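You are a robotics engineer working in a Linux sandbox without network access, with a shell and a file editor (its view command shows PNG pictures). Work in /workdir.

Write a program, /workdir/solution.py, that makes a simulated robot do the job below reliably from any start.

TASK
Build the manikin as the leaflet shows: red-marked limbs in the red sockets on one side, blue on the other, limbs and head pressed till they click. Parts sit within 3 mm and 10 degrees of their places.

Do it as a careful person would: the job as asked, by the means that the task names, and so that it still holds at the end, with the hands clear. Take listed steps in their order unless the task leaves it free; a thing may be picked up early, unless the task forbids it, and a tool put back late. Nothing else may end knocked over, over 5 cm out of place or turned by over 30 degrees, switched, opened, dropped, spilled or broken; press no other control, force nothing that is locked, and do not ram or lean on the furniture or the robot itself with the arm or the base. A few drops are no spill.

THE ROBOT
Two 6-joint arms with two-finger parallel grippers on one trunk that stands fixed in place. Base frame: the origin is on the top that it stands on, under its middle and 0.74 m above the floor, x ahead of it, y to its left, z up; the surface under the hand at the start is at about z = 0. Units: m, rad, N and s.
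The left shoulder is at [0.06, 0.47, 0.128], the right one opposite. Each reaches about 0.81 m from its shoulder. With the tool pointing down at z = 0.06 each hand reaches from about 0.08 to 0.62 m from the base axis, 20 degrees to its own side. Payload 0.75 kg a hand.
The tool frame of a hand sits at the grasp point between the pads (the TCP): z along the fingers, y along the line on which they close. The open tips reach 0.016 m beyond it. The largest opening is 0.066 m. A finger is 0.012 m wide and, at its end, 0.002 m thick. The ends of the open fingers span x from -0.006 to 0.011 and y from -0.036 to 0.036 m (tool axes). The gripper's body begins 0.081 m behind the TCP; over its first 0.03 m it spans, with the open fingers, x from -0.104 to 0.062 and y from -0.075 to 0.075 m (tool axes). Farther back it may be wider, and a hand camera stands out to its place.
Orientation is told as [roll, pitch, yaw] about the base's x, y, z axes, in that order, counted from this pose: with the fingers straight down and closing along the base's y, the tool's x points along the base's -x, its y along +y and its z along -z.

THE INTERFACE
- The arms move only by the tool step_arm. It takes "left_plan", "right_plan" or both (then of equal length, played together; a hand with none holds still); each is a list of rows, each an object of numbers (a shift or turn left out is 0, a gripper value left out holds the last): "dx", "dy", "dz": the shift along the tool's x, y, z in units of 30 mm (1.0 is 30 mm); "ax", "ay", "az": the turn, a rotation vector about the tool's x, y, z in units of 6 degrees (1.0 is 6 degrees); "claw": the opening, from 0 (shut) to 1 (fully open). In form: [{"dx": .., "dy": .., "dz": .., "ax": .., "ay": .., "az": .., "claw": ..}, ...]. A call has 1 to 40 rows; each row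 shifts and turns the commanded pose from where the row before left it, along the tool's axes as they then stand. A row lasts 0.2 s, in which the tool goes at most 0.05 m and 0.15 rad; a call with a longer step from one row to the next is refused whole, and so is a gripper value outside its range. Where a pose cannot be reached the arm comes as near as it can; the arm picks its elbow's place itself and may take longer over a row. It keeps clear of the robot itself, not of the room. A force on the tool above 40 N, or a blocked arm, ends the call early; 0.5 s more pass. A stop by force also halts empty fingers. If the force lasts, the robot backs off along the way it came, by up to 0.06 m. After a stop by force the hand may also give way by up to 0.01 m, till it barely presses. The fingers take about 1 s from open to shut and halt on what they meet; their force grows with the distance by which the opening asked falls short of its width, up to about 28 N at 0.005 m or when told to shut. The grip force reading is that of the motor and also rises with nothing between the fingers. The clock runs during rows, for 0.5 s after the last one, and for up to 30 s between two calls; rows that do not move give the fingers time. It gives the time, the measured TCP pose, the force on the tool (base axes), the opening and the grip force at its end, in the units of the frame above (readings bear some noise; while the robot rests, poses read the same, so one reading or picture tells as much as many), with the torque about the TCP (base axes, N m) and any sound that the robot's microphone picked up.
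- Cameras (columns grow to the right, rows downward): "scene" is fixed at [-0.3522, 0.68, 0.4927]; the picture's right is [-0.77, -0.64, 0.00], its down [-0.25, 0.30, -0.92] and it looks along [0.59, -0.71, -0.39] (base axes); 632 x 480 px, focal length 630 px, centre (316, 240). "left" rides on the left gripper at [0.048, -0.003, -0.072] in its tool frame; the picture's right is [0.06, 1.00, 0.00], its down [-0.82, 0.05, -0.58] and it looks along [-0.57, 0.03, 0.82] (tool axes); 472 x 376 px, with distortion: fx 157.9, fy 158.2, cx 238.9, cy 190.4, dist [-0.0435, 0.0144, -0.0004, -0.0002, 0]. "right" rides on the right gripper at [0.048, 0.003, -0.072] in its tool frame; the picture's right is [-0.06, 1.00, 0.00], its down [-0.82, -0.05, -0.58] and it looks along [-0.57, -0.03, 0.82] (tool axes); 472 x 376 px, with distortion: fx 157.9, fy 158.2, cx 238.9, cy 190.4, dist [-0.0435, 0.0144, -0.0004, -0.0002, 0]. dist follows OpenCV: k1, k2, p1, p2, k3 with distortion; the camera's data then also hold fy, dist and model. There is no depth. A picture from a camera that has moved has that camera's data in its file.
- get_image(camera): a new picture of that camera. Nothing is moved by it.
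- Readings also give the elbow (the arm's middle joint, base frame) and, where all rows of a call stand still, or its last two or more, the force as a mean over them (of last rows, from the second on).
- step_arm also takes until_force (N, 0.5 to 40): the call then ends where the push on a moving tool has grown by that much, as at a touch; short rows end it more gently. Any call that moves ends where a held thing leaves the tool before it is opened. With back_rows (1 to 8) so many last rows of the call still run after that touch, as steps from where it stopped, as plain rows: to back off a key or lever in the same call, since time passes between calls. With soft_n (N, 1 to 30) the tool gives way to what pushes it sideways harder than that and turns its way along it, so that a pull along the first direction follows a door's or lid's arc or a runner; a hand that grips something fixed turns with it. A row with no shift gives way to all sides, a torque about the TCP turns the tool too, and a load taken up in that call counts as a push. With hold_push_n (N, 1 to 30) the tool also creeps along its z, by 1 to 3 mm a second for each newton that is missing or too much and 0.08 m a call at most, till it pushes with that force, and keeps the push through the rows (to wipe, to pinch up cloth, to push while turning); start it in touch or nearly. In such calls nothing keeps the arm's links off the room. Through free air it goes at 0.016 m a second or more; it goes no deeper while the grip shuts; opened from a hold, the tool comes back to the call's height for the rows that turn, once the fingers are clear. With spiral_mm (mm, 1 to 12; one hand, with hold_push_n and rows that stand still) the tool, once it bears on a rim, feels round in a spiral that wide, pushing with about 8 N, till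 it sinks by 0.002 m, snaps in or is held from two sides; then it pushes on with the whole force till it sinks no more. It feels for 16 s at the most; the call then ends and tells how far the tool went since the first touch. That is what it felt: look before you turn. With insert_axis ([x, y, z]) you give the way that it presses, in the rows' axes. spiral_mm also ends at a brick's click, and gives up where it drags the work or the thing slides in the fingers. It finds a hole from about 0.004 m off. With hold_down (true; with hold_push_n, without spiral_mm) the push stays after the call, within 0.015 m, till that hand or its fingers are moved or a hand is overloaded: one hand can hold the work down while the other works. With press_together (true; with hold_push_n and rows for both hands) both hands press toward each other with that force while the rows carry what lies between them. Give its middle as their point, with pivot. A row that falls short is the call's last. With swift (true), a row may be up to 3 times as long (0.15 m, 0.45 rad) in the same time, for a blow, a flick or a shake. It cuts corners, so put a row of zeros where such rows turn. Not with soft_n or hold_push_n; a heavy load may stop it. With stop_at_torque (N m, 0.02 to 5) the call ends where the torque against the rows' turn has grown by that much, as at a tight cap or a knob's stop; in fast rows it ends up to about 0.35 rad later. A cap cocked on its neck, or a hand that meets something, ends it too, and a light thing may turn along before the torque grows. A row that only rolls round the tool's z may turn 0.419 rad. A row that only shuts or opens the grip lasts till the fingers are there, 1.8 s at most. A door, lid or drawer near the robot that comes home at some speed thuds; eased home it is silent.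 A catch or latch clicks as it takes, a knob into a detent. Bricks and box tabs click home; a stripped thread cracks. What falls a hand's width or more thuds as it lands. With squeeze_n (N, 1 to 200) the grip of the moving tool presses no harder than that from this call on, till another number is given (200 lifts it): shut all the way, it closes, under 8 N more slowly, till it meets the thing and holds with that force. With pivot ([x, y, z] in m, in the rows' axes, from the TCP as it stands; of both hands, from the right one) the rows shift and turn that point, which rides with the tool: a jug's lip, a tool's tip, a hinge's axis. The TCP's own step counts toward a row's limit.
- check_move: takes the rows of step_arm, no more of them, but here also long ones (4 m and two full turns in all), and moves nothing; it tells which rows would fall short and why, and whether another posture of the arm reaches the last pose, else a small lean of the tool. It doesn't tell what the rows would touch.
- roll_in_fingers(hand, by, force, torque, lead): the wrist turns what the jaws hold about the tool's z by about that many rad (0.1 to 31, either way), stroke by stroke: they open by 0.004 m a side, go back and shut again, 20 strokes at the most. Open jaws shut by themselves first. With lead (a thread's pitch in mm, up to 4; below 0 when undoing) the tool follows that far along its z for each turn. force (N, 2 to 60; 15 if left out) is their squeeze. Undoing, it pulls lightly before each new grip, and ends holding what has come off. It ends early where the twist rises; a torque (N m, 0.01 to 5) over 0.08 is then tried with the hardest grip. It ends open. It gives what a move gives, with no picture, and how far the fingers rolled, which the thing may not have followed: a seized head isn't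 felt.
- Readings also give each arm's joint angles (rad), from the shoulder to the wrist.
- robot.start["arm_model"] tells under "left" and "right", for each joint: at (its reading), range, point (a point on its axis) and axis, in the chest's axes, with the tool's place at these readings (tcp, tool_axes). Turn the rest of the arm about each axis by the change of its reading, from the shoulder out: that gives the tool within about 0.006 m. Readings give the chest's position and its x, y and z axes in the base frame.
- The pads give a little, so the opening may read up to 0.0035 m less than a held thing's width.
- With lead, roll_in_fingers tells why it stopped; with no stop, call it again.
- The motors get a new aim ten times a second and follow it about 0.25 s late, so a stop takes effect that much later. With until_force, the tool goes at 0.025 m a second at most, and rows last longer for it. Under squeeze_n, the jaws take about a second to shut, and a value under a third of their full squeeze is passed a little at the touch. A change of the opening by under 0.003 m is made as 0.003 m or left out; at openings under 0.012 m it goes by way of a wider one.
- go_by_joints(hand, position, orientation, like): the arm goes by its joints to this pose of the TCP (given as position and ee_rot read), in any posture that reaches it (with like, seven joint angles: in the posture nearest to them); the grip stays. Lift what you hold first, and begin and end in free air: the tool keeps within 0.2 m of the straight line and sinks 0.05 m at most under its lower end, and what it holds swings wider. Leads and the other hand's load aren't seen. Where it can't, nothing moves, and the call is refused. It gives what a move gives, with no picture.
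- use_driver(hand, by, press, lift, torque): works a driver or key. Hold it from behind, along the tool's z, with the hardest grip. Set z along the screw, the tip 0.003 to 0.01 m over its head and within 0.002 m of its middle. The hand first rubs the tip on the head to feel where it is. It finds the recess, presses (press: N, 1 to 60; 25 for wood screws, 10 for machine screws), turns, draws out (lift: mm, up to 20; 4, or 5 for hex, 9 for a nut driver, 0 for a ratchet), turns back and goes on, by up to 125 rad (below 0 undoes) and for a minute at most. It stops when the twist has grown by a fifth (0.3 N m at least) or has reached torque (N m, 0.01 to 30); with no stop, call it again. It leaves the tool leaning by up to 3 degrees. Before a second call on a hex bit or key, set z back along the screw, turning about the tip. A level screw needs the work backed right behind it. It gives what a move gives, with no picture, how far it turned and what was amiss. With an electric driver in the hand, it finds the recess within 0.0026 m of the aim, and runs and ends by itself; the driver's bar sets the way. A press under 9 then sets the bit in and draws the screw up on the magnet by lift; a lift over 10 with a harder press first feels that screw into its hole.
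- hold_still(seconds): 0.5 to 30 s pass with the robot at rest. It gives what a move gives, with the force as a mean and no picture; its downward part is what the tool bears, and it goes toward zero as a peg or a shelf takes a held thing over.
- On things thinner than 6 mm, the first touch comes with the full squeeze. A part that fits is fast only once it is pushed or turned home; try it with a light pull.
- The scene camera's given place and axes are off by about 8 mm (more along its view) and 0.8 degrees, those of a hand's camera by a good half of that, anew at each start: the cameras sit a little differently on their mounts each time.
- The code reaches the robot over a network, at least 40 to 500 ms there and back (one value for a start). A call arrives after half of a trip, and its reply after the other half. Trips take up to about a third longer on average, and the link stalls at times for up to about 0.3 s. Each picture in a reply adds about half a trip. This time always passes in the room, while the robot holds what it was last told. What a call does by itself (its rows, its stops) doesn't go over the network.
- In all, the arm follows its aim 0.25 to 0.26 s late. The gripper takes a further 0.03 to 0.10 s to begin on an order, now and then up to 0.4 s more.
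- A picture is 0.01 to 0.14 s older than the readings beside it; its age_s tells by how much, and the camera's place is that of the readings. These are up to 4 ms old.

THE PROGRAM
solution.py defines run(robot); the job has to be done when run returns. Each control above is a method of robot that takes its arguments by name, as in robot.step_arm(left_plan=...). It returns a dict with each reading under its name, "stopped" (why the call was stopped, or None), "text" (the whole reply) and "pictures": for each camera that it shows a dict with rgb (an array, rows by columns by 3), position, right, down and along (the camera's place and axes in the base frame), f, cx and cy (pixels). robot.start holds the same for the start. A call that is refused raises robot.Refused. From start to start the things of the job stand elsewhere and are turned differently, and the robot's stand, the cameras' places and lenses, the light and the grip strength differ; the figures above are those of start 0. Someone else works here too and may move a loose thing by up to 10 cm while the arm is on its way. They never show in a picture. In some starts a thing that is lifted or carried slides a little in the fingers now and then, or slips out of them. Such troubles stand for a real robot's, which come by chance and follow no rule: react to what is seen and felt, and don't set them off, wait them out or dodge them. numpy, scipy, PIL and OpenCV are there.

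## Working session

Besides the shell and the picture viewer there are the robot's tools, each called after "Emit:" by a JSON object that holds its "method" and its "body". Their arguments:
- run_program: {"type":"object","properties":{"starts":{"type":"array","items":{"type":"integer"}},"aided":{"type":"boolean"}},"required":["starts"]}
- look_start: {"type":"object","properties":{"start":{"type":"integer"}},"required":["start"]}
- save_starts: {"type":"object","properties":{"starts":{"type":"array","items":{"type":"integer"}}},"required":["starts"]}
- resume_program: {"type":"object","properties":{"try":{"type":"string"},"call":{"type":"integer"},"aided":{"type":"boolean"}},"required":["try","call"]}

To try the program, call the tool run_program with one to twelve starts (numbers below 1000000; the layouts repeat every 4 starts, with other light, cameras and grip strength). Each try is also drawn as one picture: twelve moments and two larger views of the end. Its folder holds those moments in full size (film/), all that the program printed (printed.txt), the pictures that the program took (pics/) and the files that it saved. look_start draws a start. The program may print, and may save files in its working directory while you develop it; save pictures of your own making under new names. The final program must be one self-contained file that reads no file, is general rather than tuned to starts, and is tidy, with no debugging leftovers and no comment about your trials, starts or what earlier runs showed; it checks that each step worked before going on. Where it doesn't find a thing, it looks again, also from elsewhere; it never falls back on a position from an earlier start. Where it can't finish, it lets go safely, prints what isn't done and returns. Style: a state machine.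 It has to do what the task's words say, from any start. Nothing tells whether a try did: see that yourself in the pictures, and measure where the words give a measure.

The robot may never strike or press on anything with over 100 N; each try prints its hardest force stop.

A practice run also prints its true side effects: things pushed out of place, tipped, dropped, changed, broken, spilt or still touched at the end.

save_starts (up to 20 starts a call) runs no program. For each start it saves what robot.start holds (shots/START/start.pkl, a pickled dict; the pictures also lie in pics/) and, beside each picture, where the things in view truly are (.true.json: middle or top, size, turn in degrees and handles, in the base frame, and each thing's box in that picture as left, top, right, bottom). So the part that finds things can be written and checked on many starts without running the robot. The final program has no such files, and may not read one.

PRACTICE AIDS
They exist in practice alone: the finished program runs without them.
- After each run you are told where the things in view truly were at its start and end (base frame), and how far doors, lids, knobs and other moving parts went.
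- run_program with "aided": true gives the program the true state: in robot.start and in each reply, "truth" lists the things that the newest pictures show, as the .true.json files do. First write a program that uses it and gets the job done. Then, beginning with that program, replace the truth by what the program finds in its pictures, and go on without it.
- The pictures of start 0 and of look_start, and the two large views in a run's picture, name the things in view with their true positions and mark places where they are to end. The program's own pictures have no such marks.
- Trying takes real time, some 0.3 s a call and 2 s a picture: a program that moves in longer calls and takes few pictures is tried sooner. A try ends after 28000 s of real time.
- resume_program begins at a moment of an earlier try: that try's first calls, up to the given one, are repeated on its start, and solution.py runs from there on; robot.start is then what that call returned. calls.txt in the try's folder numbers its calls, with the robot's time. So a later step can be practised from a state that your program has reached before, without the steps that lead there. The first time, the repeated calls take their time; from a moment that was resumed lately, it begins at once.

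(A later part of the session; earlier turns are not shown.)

```bash
cd /workdir && cat src/70_job.py
```

```text
# ---------------------------------------------------------------- the job, as a state machine

SETBACKS = 10       # how many troubles are borne before giving up
TRIES = 12          # how often a hand comes at one part
PECKS = 24          # how often a part is tried at its place before all is looked at anew
PUSHES = 6
FAIR = -0.008       # the least merit of a grasp that is worth trying
ON_TABLE = spread_of(2, 0.7, 0.01, 1)
IN_HAND, SWUNG = spread_of(2, 2, 3, 3), spread_of(2, 2, 8, 8)


def sits(where, seat):
    """Whether a part has dropped into a seat."""
    off = inv(seat) @ where
    return norm(off[:2, 3]) < 0.006 and abs(off[2, 3]) < 0.01 and tilt_of(off) < 20 * DEG


class Job(Shop):
    """Each state does one step, checks it, and gives the next state."""

    def __init__(self, robot):
        super().__init__(robot)
        self.random = np.random.default_rng(0)
        self.calibrated, self.setbacks, self.views = False, 0, []
        self.checked, self.faults = [], []      # the parts that are done with, and what is amiss with them
        self.tried = []                         # hands with the tool's axes, as they were used on the present part
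        self.name = self.arm = self.way = self.turn = None
        self.grasp = self.held = None           # how the present part is to be taken, and how it is held
        self.carries = self.pecks = self.pushes = self.heard = 0

    @property
    def part(self):
        return PARTS[self.name]

    def run(self):
        state = self.begin
        while state:
            try:
                state = state()
            except Trouble as trouble:
                state = self.recover(trouble)
        for line in self.faults + [f"the {name} is not in its place" for name in PARTS if name not in self.built]:
            print("Not done:", line)

    def recover(self, trouble):
        print(f"Trouble: {trouble}")
        self.setbacks += 1
        return self.survey if self.setbacks <= SETBACKS else self.finish if self.setbacks <= SETBACKS + 2 else None

    def begin(self):
        for arm in self.arms:
            self.rise(arm)
        self.things["unknown"] = UNKNOWN
        return self.survey

    def survey(self):
        """Looks at the table from all round, and finds what stands on it."""
        for arm in self.arms:
            self.park(arm)
        self.things["unknown"] = UNKNOWN
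        jitter = self.random.uniform(-1, 1, (len(OUTLOOKS), 6)) * (self.setbacks > 0)
        self.views = [view for arm in self.arms if not arm.load for view in self.tour(arm, jitter)]
        if not self.calibrated:
            self.calibrated = calibrate(self.views, [arm.rig for arm in self.arms])
            if not self.calibrated:
                raise Trouble("the pictures have too little in common to calibrate the arms")
        missing = set(self.locate(self.views))
        if missing - set(PARTS):
            raise Trouble(f"not found: {', '.join(missing - set(PARTS))}")
        self.upset |= missing
        return self.seek

    def seek(self):
        """Finds the parts that may have fallen: roughly in the survey's views, and then with close ones."""
        fallen = [name for name in self.standing() if name in self.upset]
        for name in fallen:
            self.locate_fallen(name, self.views)
        del self.things["unknown"]
        for name in fallen:
            thing, holder = self.things[name], PARTS[name].holder
            top = np.r_[apply(thing.pose, thing.middle)[:2], apply(thing.pose, thing.corners)[:, 2].max() + 0.005]
            for arm in (arm for arm in self.arms if not arm.load):
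                self.views += self.spy(arm, top, (35, 55, 75))
                self.park(arm)
            if not self.locate_fallen(name, self.views):
                raise Trouble(f"not found: {name}")
            if name == self.name and sits(thing.pose, self.place_of(name)):
                self.built.append(name)
            elif holder and sits(thing.pose, self.things[holder].pose @ STOWED[name]):
                self.stowed.append(name)
            elif tilt_of(thing.pose) < 5 * DEG and abs(thing.pose[2, 3]) < 0.003:
                thing.pose = flat_pose(*thing.pose[:2, 3], 0, bearing(thing.pose[:3, 0]))
                self.upset.remove(name)
        return self.carry if self.hands() else self.check if self.built != self.checked else self.choose

    def uses(self, arm, tool):
        """How often the hand has been tried on the part in about this way."""
        return sum(side == arm.side and norm(rotvec(R.T @ tool[:3, :3])) < 15 * DEG for side, R in self.tried)

    def way_to_place(self, room, grasp, tightest=0.0):
        place, rise = self.place_of(self.name), self.part.rise
        options = [(turn, placing(room, place @ turn @ grasp.tool, grasp.width, rise), grasp) for turn in self.part.turns]
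        return best_way(options, tightest=tightest)

    def final_grasps(self, arm):
        """The grasps by which a hand can put the part in its place."""
        room = Room(arm.rig, self.scene(self.name))
        ways = [(grasp, self.way_to_place(room, grasp)[1]) for grasp in self.part.grasps(False)]
        return [grasp._replace(cost=way.clearance - way.merit, clearance=way.clearance) for grasp, way in ways if way.merit > FAIR]

    def tiers(self, arm):
        """Lists of a hand's grasps: final ones, spare ones that leave room for a final one of the other hand, and any."""
        def every_turn(grasps):
            return [grasp._replace(tool=turn @ grasp.tool, cost=grasp.cost + 0.003 * self.uses(arm, turn @ grasp.tool))
                    for grasp, turn in product(grasps, self.part.turns)]

        yield every_turn(self.final_grasps(arm))
        spares, finals = self.part.grasps(True), self.some(every_turn(self.final_grasps(self.other(arm))), 20)
        yield every_turn(spare for spare in spares if any(beside(spare, finals, 0.007)))
        yield every_turn(spares)

    def some(self, items, count):
        return [items[i] for i in self.random.permutation(len(items))[:count]]

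    def choose(self):
        """Finds a hand and a grasp for the next part; if it can be, one by which it is also placed."""
        if len(self.built) == len(PARTS):
            return self.finish
        self.name = list(PARTS)[len(self.built)]
        self.heard, self.pushes, where = len(self.sounds), 0, self.things[self.name].pose
        rooms = [Room(arm.rig, self.scene(self.name)) for arm in self.arms]
        for tier in zip(*map(self.tiers, self.arms)):
            label, self.way = best_way((((arm, grasp), picking(room, where, grasp, 0.035), grasp)
                                        for arm, room, grasps in zip(self.arms, rooms, tier) for grasp in grasps), FAIR, 0.001)
            if label:
                self.arm, self.grasp = label
                return self.reach
        raise Trouble(f"no grasp for the {self.name}")

    def reach(self):
        """Brings the open fingers round the part, looking at it on the way."""
        arm, name, views = self.arm, self.name, []
        self.tried.append((arm.side, self.grasp.tool[:3, :3]))
        if len(self.tried) > TRIES:
            raise Trouble(f"the {name} has been tried too often")
        self.open(arm, self.grasp.opening)
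        if not self.bring(arm, self.way.postures[0]):
            return self.offer if self.hands() else self.choose
        free = name in self.upset and name not in self.stowed
        spread = IN_HAND if free else spread_of(2, 1, 2 if name in self.stowed else 0.7, 2)
        for stop, wide in ((BACK, spread_of(4, 4, 6, 6) if free else spread_of(5, 1, 0.7, 5)), (pose(), None)):
            arm.move(self.thing(name).pose @ self.grasp.tool @ stop, 0.012)
            views.append(self.look(arm))
            unfit = self.refit(views, {name: spread}, wide)
            if unfit or marks_merit(self.thing(name), views) < -0.1:
                arm.move(self.thing(name).pose @ self.grasp.tool @ BACK, 0.012)
                return self.doubt(unfit)
        arm.settle(self.thing(name).pose @ self.grasp.tool, 0.001, 4)
        return self.take_over if self.hands() else self.take

    def doubt(self, unfit):
        """Deals with a part that is not as it seemed from afar."""
        if self.name == "chest" and not unfit and not self.hands():
            self.things["chest"].pose = self.things["chest"].pose @ flat_pose(0, 0, 0, np.pi)
            return self.choose
        if len(self.tried) > 1:
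            self.loosen()
        raise Trouble(f"the {self.name} does not stand as it seemed to")

    def loosen(self):
        """From now on the present part may be anywhere."""
        self.upset.add(self.name)
        self.stowed = [name for name in self.stowed if name != self.name]

    def close(self, squeeze):
        """Shuts the fingers; tells whether they have met the part."""
        arm, thing = self.arm, self.thing(self.name)
        self.loosen()
        arm.grip(0, squeeze_n=squeeze)
        met = abs(arm.opening + 0.002 - self.grasp.width) < 0.005
        if met:
            self.other(arm).load, arm.load = None, thing.at(inv(arm.tool) @ thing.pose)
            self.held, self.carries = self.grasp, 0
        return met

    def let_go(self, arm, opening):
        arm.load = None
        arm.grip(opening)
        arm.move(arm.tool @ BACK)

    def take(self):
        """Grips and lifts the part; a limb is drawn from its holder with a light grip, so that its peg doesn't jam."""
        arm, thing, tool = self.arm, self.things[self.name], self.arm.tool
        holder = self.part.holder if self.name in self.stowed else None
        if self.close(4 if holder else 200):
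            arm.move(shifted(arm.tool, UP * 0.022), 0.003)
            arm.grip(0, squeeze_n=200)
            arm.move(shifted(arm.tool, UP * 0.013), 0.005)
            view, lift = self.look(arm), arm.tool @ inv(tool)
            if self.rising(thing, lift, view) > -0.05 and not (holder and self.rising(self.laden(holder), lift, view) > 0.05):
                self.refit([view], {self.name: IN_HAND}, SWUNG)
                if holder:
                    self.refit([view], {holder: ON_TABLE}, spread_of(6, 0.7, 0.01, 5))
                return self.carry
            arm.move(tool, 0.003)
        self.let_go(arm, self.grasp.opening)
        raise Trouble(f"the {self.name} has not come away in the fingers")

    def rising(self, thing, lift, view):
        """How much better a thing fits the view if it has risen with the hand than if it has stayed."""
        scene = self.scene(thing.name, *self.borne(thing.name))
        stayed, risen = (search((thing.at(T @ thing.pose), IN_HAND, thing.middle), [view], scene, SWUNG).score for T in (pose(), lift))
        return max(risen, FITS) - max(stayed, FITS)

    def carry(self):
        """Takes the part to its place, unless it is held badly for that."""
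        arm = self.arm = self.hands()[self.name]
        self.carries, self.pecks = self.carries + 1, 0
        if self.held.final and self.carries < 3:
            room = Room(arm.rig, self.scene(self.name))
            self.turn, self.way = self.way_to_place(room, Grasp(inv(arm.load.pose), self.held.width), -0.002)
            if self.way.postures is not None and self.bring(arm, self.way.postures[0]):
                return self.align
        return self.offer

    def meetings(self, giver, grasps):
        """Random places in free air at which the other hand can take the held part by one of the grasps."""
        room, taker = self.room(giver), self.other(giver)
        for _ in range(6000 * bool(grasps)):
            turn = Rotation.random(random_state=self.random).as_matrix()
            tool = pose(self.random.uniform((0.05, -0.2, 0.1), (0.3, 0.2, 0.35)), turn)
            where = tool @ giver.load.pose
            if giver.rig.postures(tool) and taker.rig.postures(where @ self.some(grasps, 1)[0].tool):
                held = clear_way([(room, tool), (room, tool @ BACK)], Grasp(tool, 0, clearance=WIDE), 0.035)
                if held.postures is not None:
                    space = Room(taker.rig, self.scene(self.name) + arm_things(giver.rig, held.postures[0], giver.opening))
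                    grasp, way = best_way(((grasp, picking(space, where, grasp, 0), grasp) for grasp in grasps), FAIR, 0.001)
                    if grasp:
                        yield held.postures[0], grasp, way

    def offer(self):
        """Holds the part out to the other hand, so that this can take it by a better grasp."""
        giver = self.hands()[self.name]
        taker, held = self.other(giver), Grasp(inv(giver.load.pose), self.held.width)
        self.park(taker)
        for grasps in self.tiers(taker) if len(self.tried) < TRIES and self.name != "neck" else []:
            meetings = islice(self.meetings(giver, self.some(list(beside(held, grasps, 0.004)), 60)), 12)
            for q, grasp, way in sorted(meetings, key=lambda meeting: -meeting[2].merit)[:3]:
                if self.bring(giver, q):
                    giver.settle(giver.rig.tool(q), 0.003, 2)
                    self.arm, self.grasp, self.way = taker, grasp, way
                    return self.reach
        self.lay_down(giver)
        raise Trouble(f"the {self.name} had to be laid down")

    def lay_down(self, arm):
        """Lays the held part on a free spot of the table, as upright as it can be."""
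        room, thing, opening = self.room(arm), arm.load, self.held.opening
        for share in np.linspace(0, 1, 3000) ** 2:
            x, y, yaw, *lean = self.random.uniform((0.05, -0.3, -np.pi, -2, -2), (0.35, 0.3, np.pi, 2, 2))
            where = pose((x, y, 0), rot(UP * yaw) @ rot(share * np.r_[lean, 0]))
            tool = shifted(where, UP * (0.003 - apply(where, thing.corners)[:, 2].min())) @ inv(thing.pose)
            if room.tree.query(apply(tool @ thing.pose, thing.middle))[0] > thing.radius + 0.015:
                way = clear_way(placing(room, tool, opening, 0.02), Grasp(tool, 0), 0.005)
                if way.postures is not None and self.bring(arm, way.postures[0]):
                    arm.settle(tool, 0.002, 2)
                    self.things[thing.name].pose = self.thing(thing.name).pose
                    self.let_go(arm, opening)
                    return
        raise Trouble(f"no room to lay the {thing.name} down")

    def take_over(self):
        """Grips the part that the other hand holds out; that one lets go and draws back."""
        arm, giver, width = self.arm, self.other(self.arm), self.held.width
        if not self.close(200):
            self.let_go(arm, self.grasp.opening)
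            raise Trouble(f"the {arm.side} hand has missed the {self.name}")
        self.let_go(giver, width + SLACK)
        if self.refit([self.look(each) for each in self.arms], {self.name: IN_HAND}, SWUNG):
            raise Trouble(f"the {self.name} does not show in the hand")
        return self.carry

    def over(self, height):
        """The tool's pose that holds the part so far above its place."""
        return shifted(self.place_of(self.name) @ self.turn @ inv(self.arm.load.pose), UP * height)

    def offset(self):
        """How far the held part is from its place."""
        return (self.arm.tool @ self.arm.load.pose - self.place_of(self.name))[:3, 3]

    def mouth(self):
        """Where the part first meets its host: a socket's mouth, or the tip of the rod."""
        return self.place_of(self.name)[:3, 3] + UP * (0 if self.part.holder else self.part.rise)

    def fit_joint(self, views, scale, wide=None):
        """Measures the held part and its host; tells whether both show."""
        spreads = {self.name: IN_HAND, "stand": ON_TABLE}
        spreads.setdefault(self.part.host, spread_of(1.5, 1, 1, 3))
        unfit = self.refit(views, {name: scale * spread for name, spread in spreads.items()}, wide, self.mouth())
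        return self.name not in unfit and len(unfit) < len(spreads) - 1

    def align(self):
        """Holds the part over its place, while the other hand's camera looks from two sides."""
        arm, part = self.arm, self.part
        arm.move(self.over(part.rise + 0.008))
        view = self.look(arm)
        target, elevations = (self.mouth() + UP * 0.002, (25, 40, 55)) if part.holder else (self.mouth() - UP * 0.004, (8, 20, 32))
        later = [thing for q in self.way.postures[1:] for thing in arm_things(arm.rig, q, self.held.width + SLACK)]
        if not self.fit_joint([view] + self.spy(self.other(arm), target, elevations, [view.pose[:3, 3]], later), 1, SWUNG):
            raise Trouble(f"the {self.name} or its place does not show")
        return self.insert if self.can_lower() else self.offer

    def can_lower(self):
        """Whether the part, as it now lies in the fingers, can still be lowered to its place."""
        stops = placing(Room(self.arm.rig, self.scene(self.name)), self.over(0), self.held.width, self.part.rise)
        return clear_way(stops, Grasp(self.over(0), self.held.width), tightest=-0.003).postures is not None

    def insert(self):
        """One try at lowering the part onto the rod or into the socket; later tries aim farther from the middle."""
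        arm, part = self.arm, self.part
        self.pecks += 1
        if self.pecks > PECKS:
            raise Trouble(f"the {self.name} does not go in")
        arm.settle(self.over(part.rise + 0.006), 0.0015, 2)
        for _ in range(2):
            arm.settle(self.over(part.rise + 0.003), 0.0008, 4)
            if not self.fit_joint([self.look(each) for each in self.arms], 0.3):
                break
            if norm(self.offset()[:2]) < 0.0008:
                break
        if not self.can_lower():
            return self.align
        aside = rot(UP * 2.4 * self.pecks) @ (0.0006 * np.sqrt(self.pecks - 1), 0, 0)
        arm.settle(shifted(self.over(part.rise + 0.002), aside), 0.0007, 6)
        self.heard, height = len(self.sounds), part.rise + 0.002
        while height > 0 and self.offset()[2] - height < part.give and arm.force[2] < 22:
            height = max(0.0, height - (0.004 if height > part.rise - 0.014 else 0.02))
            arm.move(shifted(self.over(height), aside * (height > part.rise - 0.008)), 0.004, touching=True)
        return self.press if self.depth() > 0.002 else self.withdraw

    def depth(self):
        return self.part.rise - self.offset()[2]

    def has_clicked(self):
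        return any("snap" in sound or "click" in sound for sound in self.sounds[self.heard:])

    def withdraw(self):
        arm = self.arm
        arm.move(shifted(arm.tool, UP * (self.depth() + 0.007)), 0.005, touching=True)
        return self.insert if self.pecks % 3 else self.align

    def press(self):
        """Presses the held part down, the harder the less it gives, but gently till it is surely in."""
        arm, part, force, width = self.arm, self.part, 4, self.arm.opening
        seated, point = shifted(arm.tool, -UP * self.offset()[2]), self.place_of(self.name)[:3, 3]
        while not self.has_clicked() and self.offset()[2] > (-0.003 if part.clicks else 0.001) and arm.opening > width - 0.001:
            height = self.offset()[2]
            q = arm.rig.solve(shifted(seated, UP * max(0.0, height - 0.008)), arm.q)
            if force > (part.firm if self.depth() > part.entry else 4) or q is None or not arm.lean(q, point, force):
                break
            force += 3 * (self.offset()[2] > height - 0.002)
        arm.lean(arm.q, point, 0)
        if part.clicks and not self.has_clicked():       # it may have slid or swung in the fingers instead
            if not self.fit_joint([self.look(each) for each in self.arms], 0.7, spread_of(1, 4, 6, 1)):
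                return self.withdraw
        is_in = self.depth() > part.entry and norm(self.offset()[:2]) < 0.003 + 0.1 * self.depth()
        return self.release if is_in or self.has_clicked() else self.withdraw

    def release(self):
        self.things[self.name].pose = self.place_of(self.name) @ self.turn
        self.built.append(self.name)
        self.let_go(self.arm, self.held.width + SLACK)
        return self.check

    def seat(self):
        """The part's place, turned as the part is."""
        return flat_pose(*self.place_of(self.name)[:3, 3], bearing(self.things[self.name].pose[:3, 0]))

    def standing_out(self):
        """How far the spot to push on is from where it belongs."""
        return apply(self.things[self.name].pose, self.part.spot) - apply(self.seat(), self.part.spot)

    def check(self):
        """Makes sure that the part sits in its place and, if it should, has clicked."""
        part, thing = self.part, self.things[self.name]
        spreads = {self.name: spread_of(0.6, 3, 6 if part.clicks else 1, 3), "stand": ON_TABLE}
        views = [self.look(arm) for arm in self.arms]
        if self.name in self.refit(views, spreads) and not self.has_clicked():
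            self.park(self.arm)
            views += self.spy(self.other(self.arm), apply(thing.pose, part.spot) + UP * 0.005, (8, 20, 32))
            if self.name in self.refit(views, spreads) and part.clicks:
                self.built.remove(self.name)
                raise Trouble(f"the {self.name} has not stayed in its place")
        if not (self.has_clicked() if part.clicks else self.standing_out()[2] < 0.0025):
            if self.pushes < PUSHES:
                return self.push
            self.faults.append(f"the {self.name} is not pressed home")
        thing.pose = self.seat()
        self.checked.append(self.name)
        self.tried = []
        return self.choose

    def push(self):
        """Presses the part home with the tips of the shut fingers; one that leans is drawn upright by them."""
        options = []
        self.pushes += 1
        for arm in self.arms:
            room, above = Room(arm.rig, self.scene()).having(0), shifted(self.seat(), self.standing_out())
            options += [((arm, tool), [(room, shifted(above @ tool, UP * height)) for height in (0.03, 0.012)], Grasp(tool, 0))
                        for tool in self.part.pushes() if not self.uses(arm, tool)]
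        label, way = best_way(options, 0.0)
        if label is None:
            return self.check
        arm, tool = self.arm, _ = label
        self.tried.append((arm.side, tool[:3, :3]))
        self.open(arm, 0)
        if not self.bring(arm, way.postures[0]):
            return self.check
        self.refit([self.look(arm)], {self.name: spread_of(1, 2, 1, 1), "stand": ON_TABLE})
        home, spot, out = self.seat() @ tool, apply(self.seat(), self.part.spot), self.standing_out()
        arm.settle(shifted(home, out + UP * 0.006), 0.0012, 3)
        arm.move(shifted(home, out * FLAT), 0.003, touching=True)
        drift = np.zeros(3)
        for force in range(4, 40 if self.part.clicks else 15, 4):
            target = shifted(home, out * FLAT * max(1 - force / 6, -0.35))
            rocking = rot(UP * 0.6 * force) @ (0.0005 * (self.pushes - 1), 0, 0)
            q = arm.rig.solve(shifted(target, drift + rocking), arm.q)
            if q is None or self.has_clicked() or (arm.tool - home)[2, 3] < -0.008 or arm.force[2] > 30 or not arm.lean(q, spot, force):
                break
            drift += 0.6 * (target - arm.tool)[:3, 3] * FLAT
        arm.lean(arm.q, spot, 0)
        arm.move(shifted(arm.tool, UP * 0.03))
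        return self.check

    def finish(self):
        """Lays down what a hand may still hold, and takes the hands clear."""
        for arm in self.hands().values():
            self.lay_down(arm)
        for arm in self.arms:
            self.park(arm)


def run(robot):
    Job(robot).run()
```

```bash
cd /workdir && cat src/10_geometry.py src/15_shapes.py src/17_models.py
```

```text
from collections import namedtuple
from copy import copy
from functools import lru_cache
from itertools import islice, product

import cv2
import numpy as np
from scipy import ndimage, sparse
from scipy.spatial import ConvexHull, cKDTree
from scipy.spatial.transform import Rotation

SIDES = ("left", "right")
DEG = np.pi / 180
UP, FLAT = np.array([0.0, 0.0, 1.0]), np.array([1.0, 1.0, 0.0])
TOOL_DOWN = np.diag([-1.0, 1.0, -1.0])


class Trouble(Exception):
    """A step that did not work."""


# ---------------------------------------------------------------- geometry

def rot(vector):
    return cv2.Rodrigues(np.asarray(vector, float))[0]


def rotvec(matrix):
    return Rotation.from_matrix(matrix).as_rotvec()


def pose(position=(0, 0, 0), rotation=np.eye(3)):
    T = np.eye(4)
    T[:3, :3], T[:3, 3] = rotation, position
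    return T


def flat_pose(x, y, z, yaw):
    return pose((x, y, z), rot(UP * yaw))


def inv(T):
    return np.linalg.inv(T)


def apply(T, points):
    return np.asarray(points) @ T[:3, :3].T + T[:3, 3]


def nudged(T, step):
    """T shifted by step[:3] and turned in its place by step[3:], in the outer frame."""
    return pose(T[:3, 3] + step[:3], rot(step[3:]) @ T[:3, :3])


def shifted(T, shift):
    return pose(T[:3, 3] + shift, T[:3, :3])


def gap(A, B):
    """The step that nudges B onto A."""
    return np.r_[A[:3, 3] - B[:3, 3], rotvec(A[:3, :3] @ B[:3, :3].T)]


def between(A, B, share):
    return nudged(A, share * gap(B, A))


def norm(vectors):
    return np.linalg.norm(vectors, axis=-1)


def unit(vectors):
    vectors = np.asarray(vectors, float)
    return vectors / np.maximum(norm(vectors), 1e-12)[..., None]


def wrap(angle):
    return (angle + np.pi) % (2 * np.pi) - np.pi


def bearing(vector):
    return np.arctan2(vector[1], vector[0])


def tilt_of(T):
    return np.arccos(np.clip(T[2, 2], -1, 1))


def aim(heading, tilt, roll=0.0):
    """Tool axes with the fingers swung from straight down towards a heading."""
    return Rotation.from_euler("xyz", [roll, -tilt, heading]).as_matrix() @ TOOL_DOWN


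def towards(direction):
    """The shortest turn from straight up to a direction."""
    return rot(unit(np.cross(UP, direction) + (1e-9, 0, 0)) * np.arccos(np.clip(unit(direction)[2], -1, 1)))


def sphere(count):
    """Directions that are spread evenly."""
    z, turn = np.linspace(1, -1, count), 2.4 * np.arange(count)
    return np.c_[np.sqrt(1 - z * z) * np.cos(turn), np.sqrt(1 - z * z) * np.sin(turn), z]


def axes_matrix(axes):
    u, _, vt = np.linalg.svd(np.array(axes, float).T)
    return u @ vt


class Chain:
    """Kinematics of one arm, in the base frame."""

    def __init__(self, start, side):
        model = start["arm_model"][side]
        chest = pose(np.round(start["chest position"], 3), axes_matrix(start["chest axes"]))
        self.used = [i for i, axis in enumerate(model["axis"]) if any(axis)]
        at, axis, point, limits = (np.array(model[key])[self.used]
                                   for key in ("at", "axis", "point", "range"))
        self.at, self.limits = at, limits
        self.axes, self.points = unit(axis) @ chest[:3, :3].T, apply(chest, point)
        self.tool = chest @ pose(model["tcp"], axes_matrix(model["tool_axes"]))
        self.upright = self.forward(np.zeros(6))

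    def changed(self, zeros, motion):
        """The chain with these angles added to all readings, and moved as a whole."""
        chain = copy(self)
        chain.at, chain.tool = self.at - zeros, motion @ self.tool
        chain.axes, chain.points = self.axes @ motion[:3, :3].T, apply(motion, self.points)
        return chain

    def forward(self, q):
        """The tool's pose, and a point on each joint's axis with that axis."""
        R, t = np.eye(3), np.zeros(3)
        points, axes = np.empty((6, 3)), np.empty((6, 3))
        for i in range(6):
            points[i], axes[i] = R @ self.points[i] + t, R @ self.axes[i]
            R = R @ rot(self.axes[i] * (q[i] - self.at[i]))
            t = points[i] - R @ self.points[i]
        return pose(t, R) @ self.tool, points, axes

    def jacobian(self, q):
        T, points, axes = self.forward(q)
        return T, np.vstack([np.cross(axes, T[:3, 3] - points).T, axes.T])

    def solve(self, target, q):
        """Joint angles near q that reach the target, or None."""
        for _ in range(30):
            T, J = self.jacobian(q)
            error = gap(target, T)
            if np.abs(error).max() < 2e-5:
                return q
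            step = np.linalg.solve(J.T @ J + 1e-5 * np.eye(6), J.T @ error)
            q = q + step * min(1.0, 0.4 / np.abs(step).max())
        return None

    def refined(self, q, tool):
        """The joint readings, made to agree with the finer reading of the tool's pose."""
        exact = self.solve(tool, q)
        return q if exact is None else exact

    def postures(self, target):
        """Roughly the joint angles that reach the target with the elbow up, for both ways of the wrist."""
        tool, points, axes = self.upright
        wrist = target[:3, 3] - norm(tool[:3, 3] - points[4]) * target[:3, 2] - points[1]
        upper, fore, span = norm(points[2] - points[1]), norm(points[4] - points[2]), norm(wrist)
        if not 0.1 < span < upper + fore:
            return []
        lean = np.arctan2(norm(wrist[:2]), wrist[2])
        upper_lean = lean - np.arccos((upper ** 2 + span ** 2 - fore ** 2) / (2 * upper * span))
        fore_lean = lean + np.arccos((fore ** 2 + span ** 2 - upper ** 2) / (2 * fore * span))
        shoulder = upper_lean - np.arctan2(*(points[2] - points[1])[[0, 2]])
        R = (rot(UP * bearing(wrist)) @ rot((0, fore_lean, 0))).T @ target[:3, :3]
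        roll, bend, spin = bearing(R[:, 2]), np.arccos(np.clip(R[2, 2], -1, 1)), np.arctan2(R[2, 1], -R[2, 0])
        signs = np.sign(axes.sum(1))
        return [wrap(signs * (bearing(wrist), shoulder, fore_lean - shoulder, roll + flip, bend * np.cos(flip), spin + flip))
                for flip in (0, np.pi)]


# ---------------------------------------------------------------- convex solids

class Solid:
    """A convex body of one material."""

    def __init__(self, vertices, material):
        self.vertices, self.material = np.asarray(vertices, float), material
        hull = ConvexHull(self.vertices)
        self.facets, self.volume = hull.equations, hull.volume
        self.planes = self.facets[np.unique(self.facets.round(6), axis=0, return_index=True)[1]]
        this, corner = np.nonzero(hull.neighbors > np.arange(len(self.facets))[:, None])
        self.edge_facets = np.c_[this, hull.neighbors[this, corner]]
        self.edges = np.c_[hull.simplices[this, (corner + 1) % 3], hull.simplices[this, (corner + 2) % 3]]
        self.middle = (self.vertices.min(0) + self.vertices.max(0)) / 2
        self.radius = norm(self.vertices - self.middle).max()

    def distance(self, points):
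        """A lower bound of the distance of each point; below zero inside."""
        return (points @ self.planes[:, :3].T + self.planes[:, 3]).max(-1)

    def outline(self, eye, spacing):
        """Points on the outline seen from the eye, an angle of spacing apart, with outward normals."""
        front = (self.facets[:, :3] @ eye + self.facets[:, 3] > 0)[self.edge_facets]
        ends = self.edges[front[:, 0] != front[:, 1]]
        a, b = self.vertices[ends[:, 0]], self.vertices[ends[:, 1]]
        normals = np.cross(unit(a - eye), unit(b - eye))
        spans = norm(normals) / spacing
        normals = unit(normals) * np.sign((normals * (a - self.vertices.mean(0))).sum(1))[:, None]
        total = np.cumsum(spans)
        marks = np.arange(0.5, spans.sum())
        k = np.searchsorted(total, marks)
        share = ((total[k] - marks) / spans[k])[:, None]
        return a[k] + share * (b[k] - a[k]), normals[k]

    def entry(self, eye, directions):
        """How far each unit ray from the eye runs till it enters; infinite if it misses."""
        out = np.full(len(directions), np.inf)
        near = np.flatnonzero(norm(np.cross(directions, self.middle - eye)) < self.radius)
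        if len(near):
            slope = directions[near] @ self.planes[:, :3].T + 1e-12
            run = -(self.planes[:, :3] @ eye + self.planes[:, 3]) / slope
            enter, leave = np.where(slope < 0, run, 0).max(1), np.where(slope > 0, run, np.inf).min(1)
            out[near] = np.where(enter < leave, enter, np.inf)
        return out

    @lru_cache(200)
    def surface(self, spacing):
        """Points that cover the surface."""
        a, b = self.vertices[self.edges[:, 0]], self.vertices[self.edges[:, 1]]
        shares = np.linspace(0, 1, int(norm(b - a).max() / spacing) + 2)[:, None, None]
        axes = [np.arange(low, high + spacing, spacing) for low, high in zip(self.vertices.min(0), self.vertices.max(0))]
        grid = np.stack(np.meshgrid(*axes), -1).reshape(-1, 3)
        heights = grid @ self.planes[:, :3].T + self.planes[:, 3]
        depth = heights.max(1)
        skin = (grid - depth[:, None] * self.planes[heights.argmax(1), :3])[(depth <= 0) & (depth > -spacing)]
        points = np.vstack([(a + shares * (b - a)).reshape(-1, 3), skin])
        return points[np.unique(np.round(points / spacing), axis=0, return_index=True)[1]]


def loft(rings, at=(0, 0, 0), sides=24):
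    """Vertices of a stack of ellipses, each given as (z, radius) or (z, x radius, y radius)."""
    turn = np.arange(sides) * 2 * np.pi / sides
    return np.vstack([np.c_[ring[1] * np.cos(turn), ring[-1] * np.sin(turn), np.full(sides, ring[0])]
                      for ring in rings]) + at


def block(slices, at=(0, 0, 0)):
    """Vertices of a stack of rectangles, each given as (z, half length in x, half length in y)."""
    return np.array([(i * x, j * y, z) for z, x, y in slices for i in (-1, 1) for j in (-1, 1)], float) + at


def ball(centre, radius):
    return loft([(radius * np.sin(a), radius * np.cos(a)) for a in np.linspace(-80, 80, 9) * DEG], centre, 18)


def barrel(start, end, rings):
    """Vertices of a loft along the line from start to end; a ring's z is its share of that line."""
    line = np.subtract(end, start)
    z = unit(line)
    x = unit(np.cross([0, 1, 0], z))
    body = loft([(ring[0] * norm(line), *ring[1:]) for ring in rings], sides=18)
    return body @ np.array([x, np.cross(z, x), z]) + start


# ---------------------------------------------------------------- the shapes of the job, in millimetres
# A part's frame has x towards the manikin's blue side, y towards its back and z up.

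def solids(*pieces):
    return [Solid(np.asarray(vertices) / 1000, material) for vertices, material in pieces]


def patch(x, y, z, half_x, half_y):
    return block([(z - 0.1, half_x, half_y), (z + 0.1, half_x, half_y)], (x, y, 0))


def disc(x, y, z, *radii):
    return loft([(z - 0.1, *radii), (z + 0.1, *radii)], (x, y, 0), 18)


def cuboid(x, y, z):
    return [(a, b, c) for a in x for b in y for c in z]


def peg(half_x, half_y, length):
    return block([(0, half_x, half_y), (1 - length, half_x, half_y), (-length, half_x - 1, half_y - 1)])


def foot():
    turns = np.linspace(0, np.pi / 2, 4)
    return [(side * (8.5 - radius + (radius - inset) * np.cos(a)), y + way * (radius - inset) * np.sin(a), z)
            for y, way, radius in ((-13.2, -1, 6.8), (8.4, 1, 5.6)) for side in (-1, 1) for a in turns
            for z, inset in ((0, 1.2), (1.2, 0), (7.5, 0), (8.7, 1.2))]


def leg_shape(ankle, knee, hip, colour):
    return solids((peg(5.1, 9, 12), "wood"), (foot(), "wood"),
                  (ball(ankle, 6.6), "wood"), (ball(knee, 8.5), "wood"), (ball(hip, 10.9), "wood"),
                  (barrel(ankle, knee, [(0.06, 6), (0.35, 8.5), (0.68, 10.1), (0.92, 8.5)]), "wood"),
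                  (barrel(knee, hip, [(0.08, 8.6), (0.35, 10.9), (0.68, 12.7), (0.88, 10.8)]), "wood"),
                  (disc(0, -11.1, 8.8, 4.4), colour))


def arm_shape(shoulder, elbow, wrist, tip, colour):
    return solids((peg(3.3, 3.9, 14.5), "peg"), (loft([(0, 6.9), (4.8, 6.9)], sides=18), colour),
                  (ball(shoulder, 9.5), "wood"), (ball(elbow, 6.4), "wood"), (ball(wrist, 5), "wood"),
                  (barrel(shoulder, elbow, [(0.15, 7.1), (0.38, 8.1), (0.65, 7.3), (0.93, 5.9)]), "wood"),
                  (barrel(elbow, wrist, [(0.07, 5.9), (0.3, 7.3), (0.62, 6.4), (0.94, 4.6)]), "wood"),
                  (barrel(wrist, tip, [(0.1, 4.1), (0.45, 6.9), (1, 3.2)]), "wood"))


def holder_shape(post):
    return solids((block([(0, 75, 35), (20, 75, 35)]), "holder"),
                  (block([(20, 8.8, 11.9), (105, 8.8, 11.9)], (post, 0, 0)), "holder"))


JOINTS = {"red leg": np.array([(0, 5.9, 14.6), (0.4, 2.9, 72.1), (0.7, 3.5, 127.9)]),
          "blue leg": np.array([(-0.1, 6.2, 15.3), (-4.3, -6.4, 74.5), (-15.7, 12.9, 128.4)]),
          "red arm": np.array([(-2, -0.8, 9.8), (-50.3, -0.3, 30.8), (-60.9, 0.1, 76.7), (-58.6, -0.4, 103.5)]),
          "blue arm": np.array([(8.5, -1.7, 9.6), (52.7, 1.1, -17), (48.9, -10.1, -63.5), (46.2, -17.3, -88.8)])}
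SHAPES = {
    "stand": solids((loft([(0, 69.9), (16.5, 69.9), (19.5, 66.9)], sides=48), "base"),
                    (loft([(19.5, 3.2), (154, 3.2)], sides=12), "metal"),
                    (loft([(154, 5.7), (160, 5.7)], sides=18), "metal"),
                    (block([(160, 2.5, 2.5), (295, 2.5, 2.5), (297, 1.2, 1.2)]), "metal"),
                    (patch(-19.4, -4.5, 19.5, 4.8, 8.8), "hole"), (patch(34.1, -12.6, 19.5, 4.8, 8.8), "hole"),
                    (disc(-18.8, -37.7, 19.5, 5), "red"), (disc(33.8, -45.9, 19.5, 5), "blue")),
    "leaflet": solids((cuboid((-210, 210), (-97, 97), [0]) + cuboid((-210, 210), (50, 60), [265]), "paper")),
    "red holder": holder_shape(-40),
    "blue holder": holder_shape(40),
    "red leg": leg_shape(*JOINTS["red leg"], "red"),
    "blue leg": leg_shape(*JOINTS["blue leg"], "blue"),
    "pelvis": solids((loft([(0, 28.1, 18), (4.5, 32.3, 20.2), (17.6, 31, 19.4), (32, 23.8, 14.8)]), "wood"),
                     (patch(0, 0, 32, 2.5, 2.5), "hole")),
    "waist": solids((loft([(0, 12.8), (4.7, 16.6), (9, 17.3), (13.3, 16.6), (18, 12.8)]), "wood"),
                    (disc(0, 0, 18, 3.3), "hole")),
    "chest": solids((loft([(0, 24.5, 12.2), (16, 33.8, 17.2), (30.5, 40.1, 20.6), (43, 43.4, 21.5)]), "wood"),
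                    (loft([(43, 20.8, 20.7), (50, 21, 19.6), (55, 18.1, 16.7), (58, 9.1, 9.8)]), "wood"),
                    (disc(-33.1, 0, 43, 8.8, 11), "red"), (disc(33.1, 0, 43, 8.8, 11), "blue"), (patch(0, 0, 58, 2.5, 2.5), "hole"),
                    (patch(-33.1, 0, 43, 3.3, 4.4), "hole"), (patch(33.1, 0, 43, 3.3, 4.4), "hole")),
    "neck": solids((loft([(0, 8.3), (2.7, 9.9), (12.3, 10.1), (15, 8.8)]), "wood"), (disc(0, 0, 15, 3.3), "hole")),
    "head": solids((loft([(0, 9.6), (4, 12.5), (9, 14.4), (15, 15.7), (22, 16.2), (28, 15.3), (33, 13.4), (37.3, 9.5), (40, 2.6)]),
                    "wood")),
    "red arm": arm_shape(*JOINTS["red arm"], "red"),
    "blue arm": arm_shape(*JOINTS["blue arm"], "blue"),
}

# The hand in its tool frame; a finger as it stands when shut, on the side of +y.
FINGER = solids((cuboid((-0.5, 10), (0.5, 2.5), [16]) + cuboid((-20, 21), (5.5, 22), [-41]), "robot"),
                (cuboid((-20, 21), (5.5, 22), [-41]) + cuboid((-27, 32), (7, 25), (-52, -62))
                 + cuboid((-20, 23), (7, 25), [-81]), "robot"))
PALM = solids((cuboid((-22, 26), (-75, 75), (-105, -80)), "robot"),
              (cuboid((-38, 31), (-28, 28), (-165, -90)), "robot"),
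              (cuboid((-106, -38), (-22, 22), (-140, -84)), "robot"))
HAND_CAMERA = solids((cuboid((26, 62), (-12, 12), (-92, -68)), "robot"))
TRUNK = solids((loft([(0, 48), (55, 48), (110, 38)]), "robot"),
               (barrel((0, 0, 80), (-260, 0, 700), [(0, 24), (1, 24)]), "robot"))


class Thing:
    """Solids that move as one, and where they are believed to be."""

    def __init__(self, name, shape, where=pose(), spacing=0.004):
        self.name, self.solids, self.pose, self.spacing = name, shape, where, spacing

    @property
    def corners(self):
        return np.vstack([solid.vertices for solid in self.solids])

    @property
    def middle(self):
        return (self.corners.min(0) + self.corners.max(0)) / 2

    @property
    def radius(self):
        return norm(self.corners - self.middle).max()

    def at(self, where):
        return Thing(self.name, self.solids, where, self.spacing)

    def distance(self, points):
        local = apply(inv(self.pose), points)
        return np.min([solid.distance(local) for solid in self.solids], 0)

    def skin(self):
        """Points all over it, in its own frame."""
        return np.vstack([solid.surface(self.spacing) for solid in self.solids])


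def joined(thing, others):
    """The thing with the others as parts of it."""
    parts = [Solid(apply(inv(thing.pose) @ other.pose, solid.vertices), solid.material) for other in others for solid in other.solids]
    return Thing(thing.name, thing.solids + parts, thing.pose)


def finger_poses(opening):
    return [pose((0, sign * opening / 2, 0), np.diag([1, sign, 1])) for sign in (1, -1)]


def hand_things(tool, opening):
    return [Thing("finger", FINGER, tool @ T, 0.008) for T in finger_poses(opening)] + [Thing("palm", PALM, tool, 0.012)]
```

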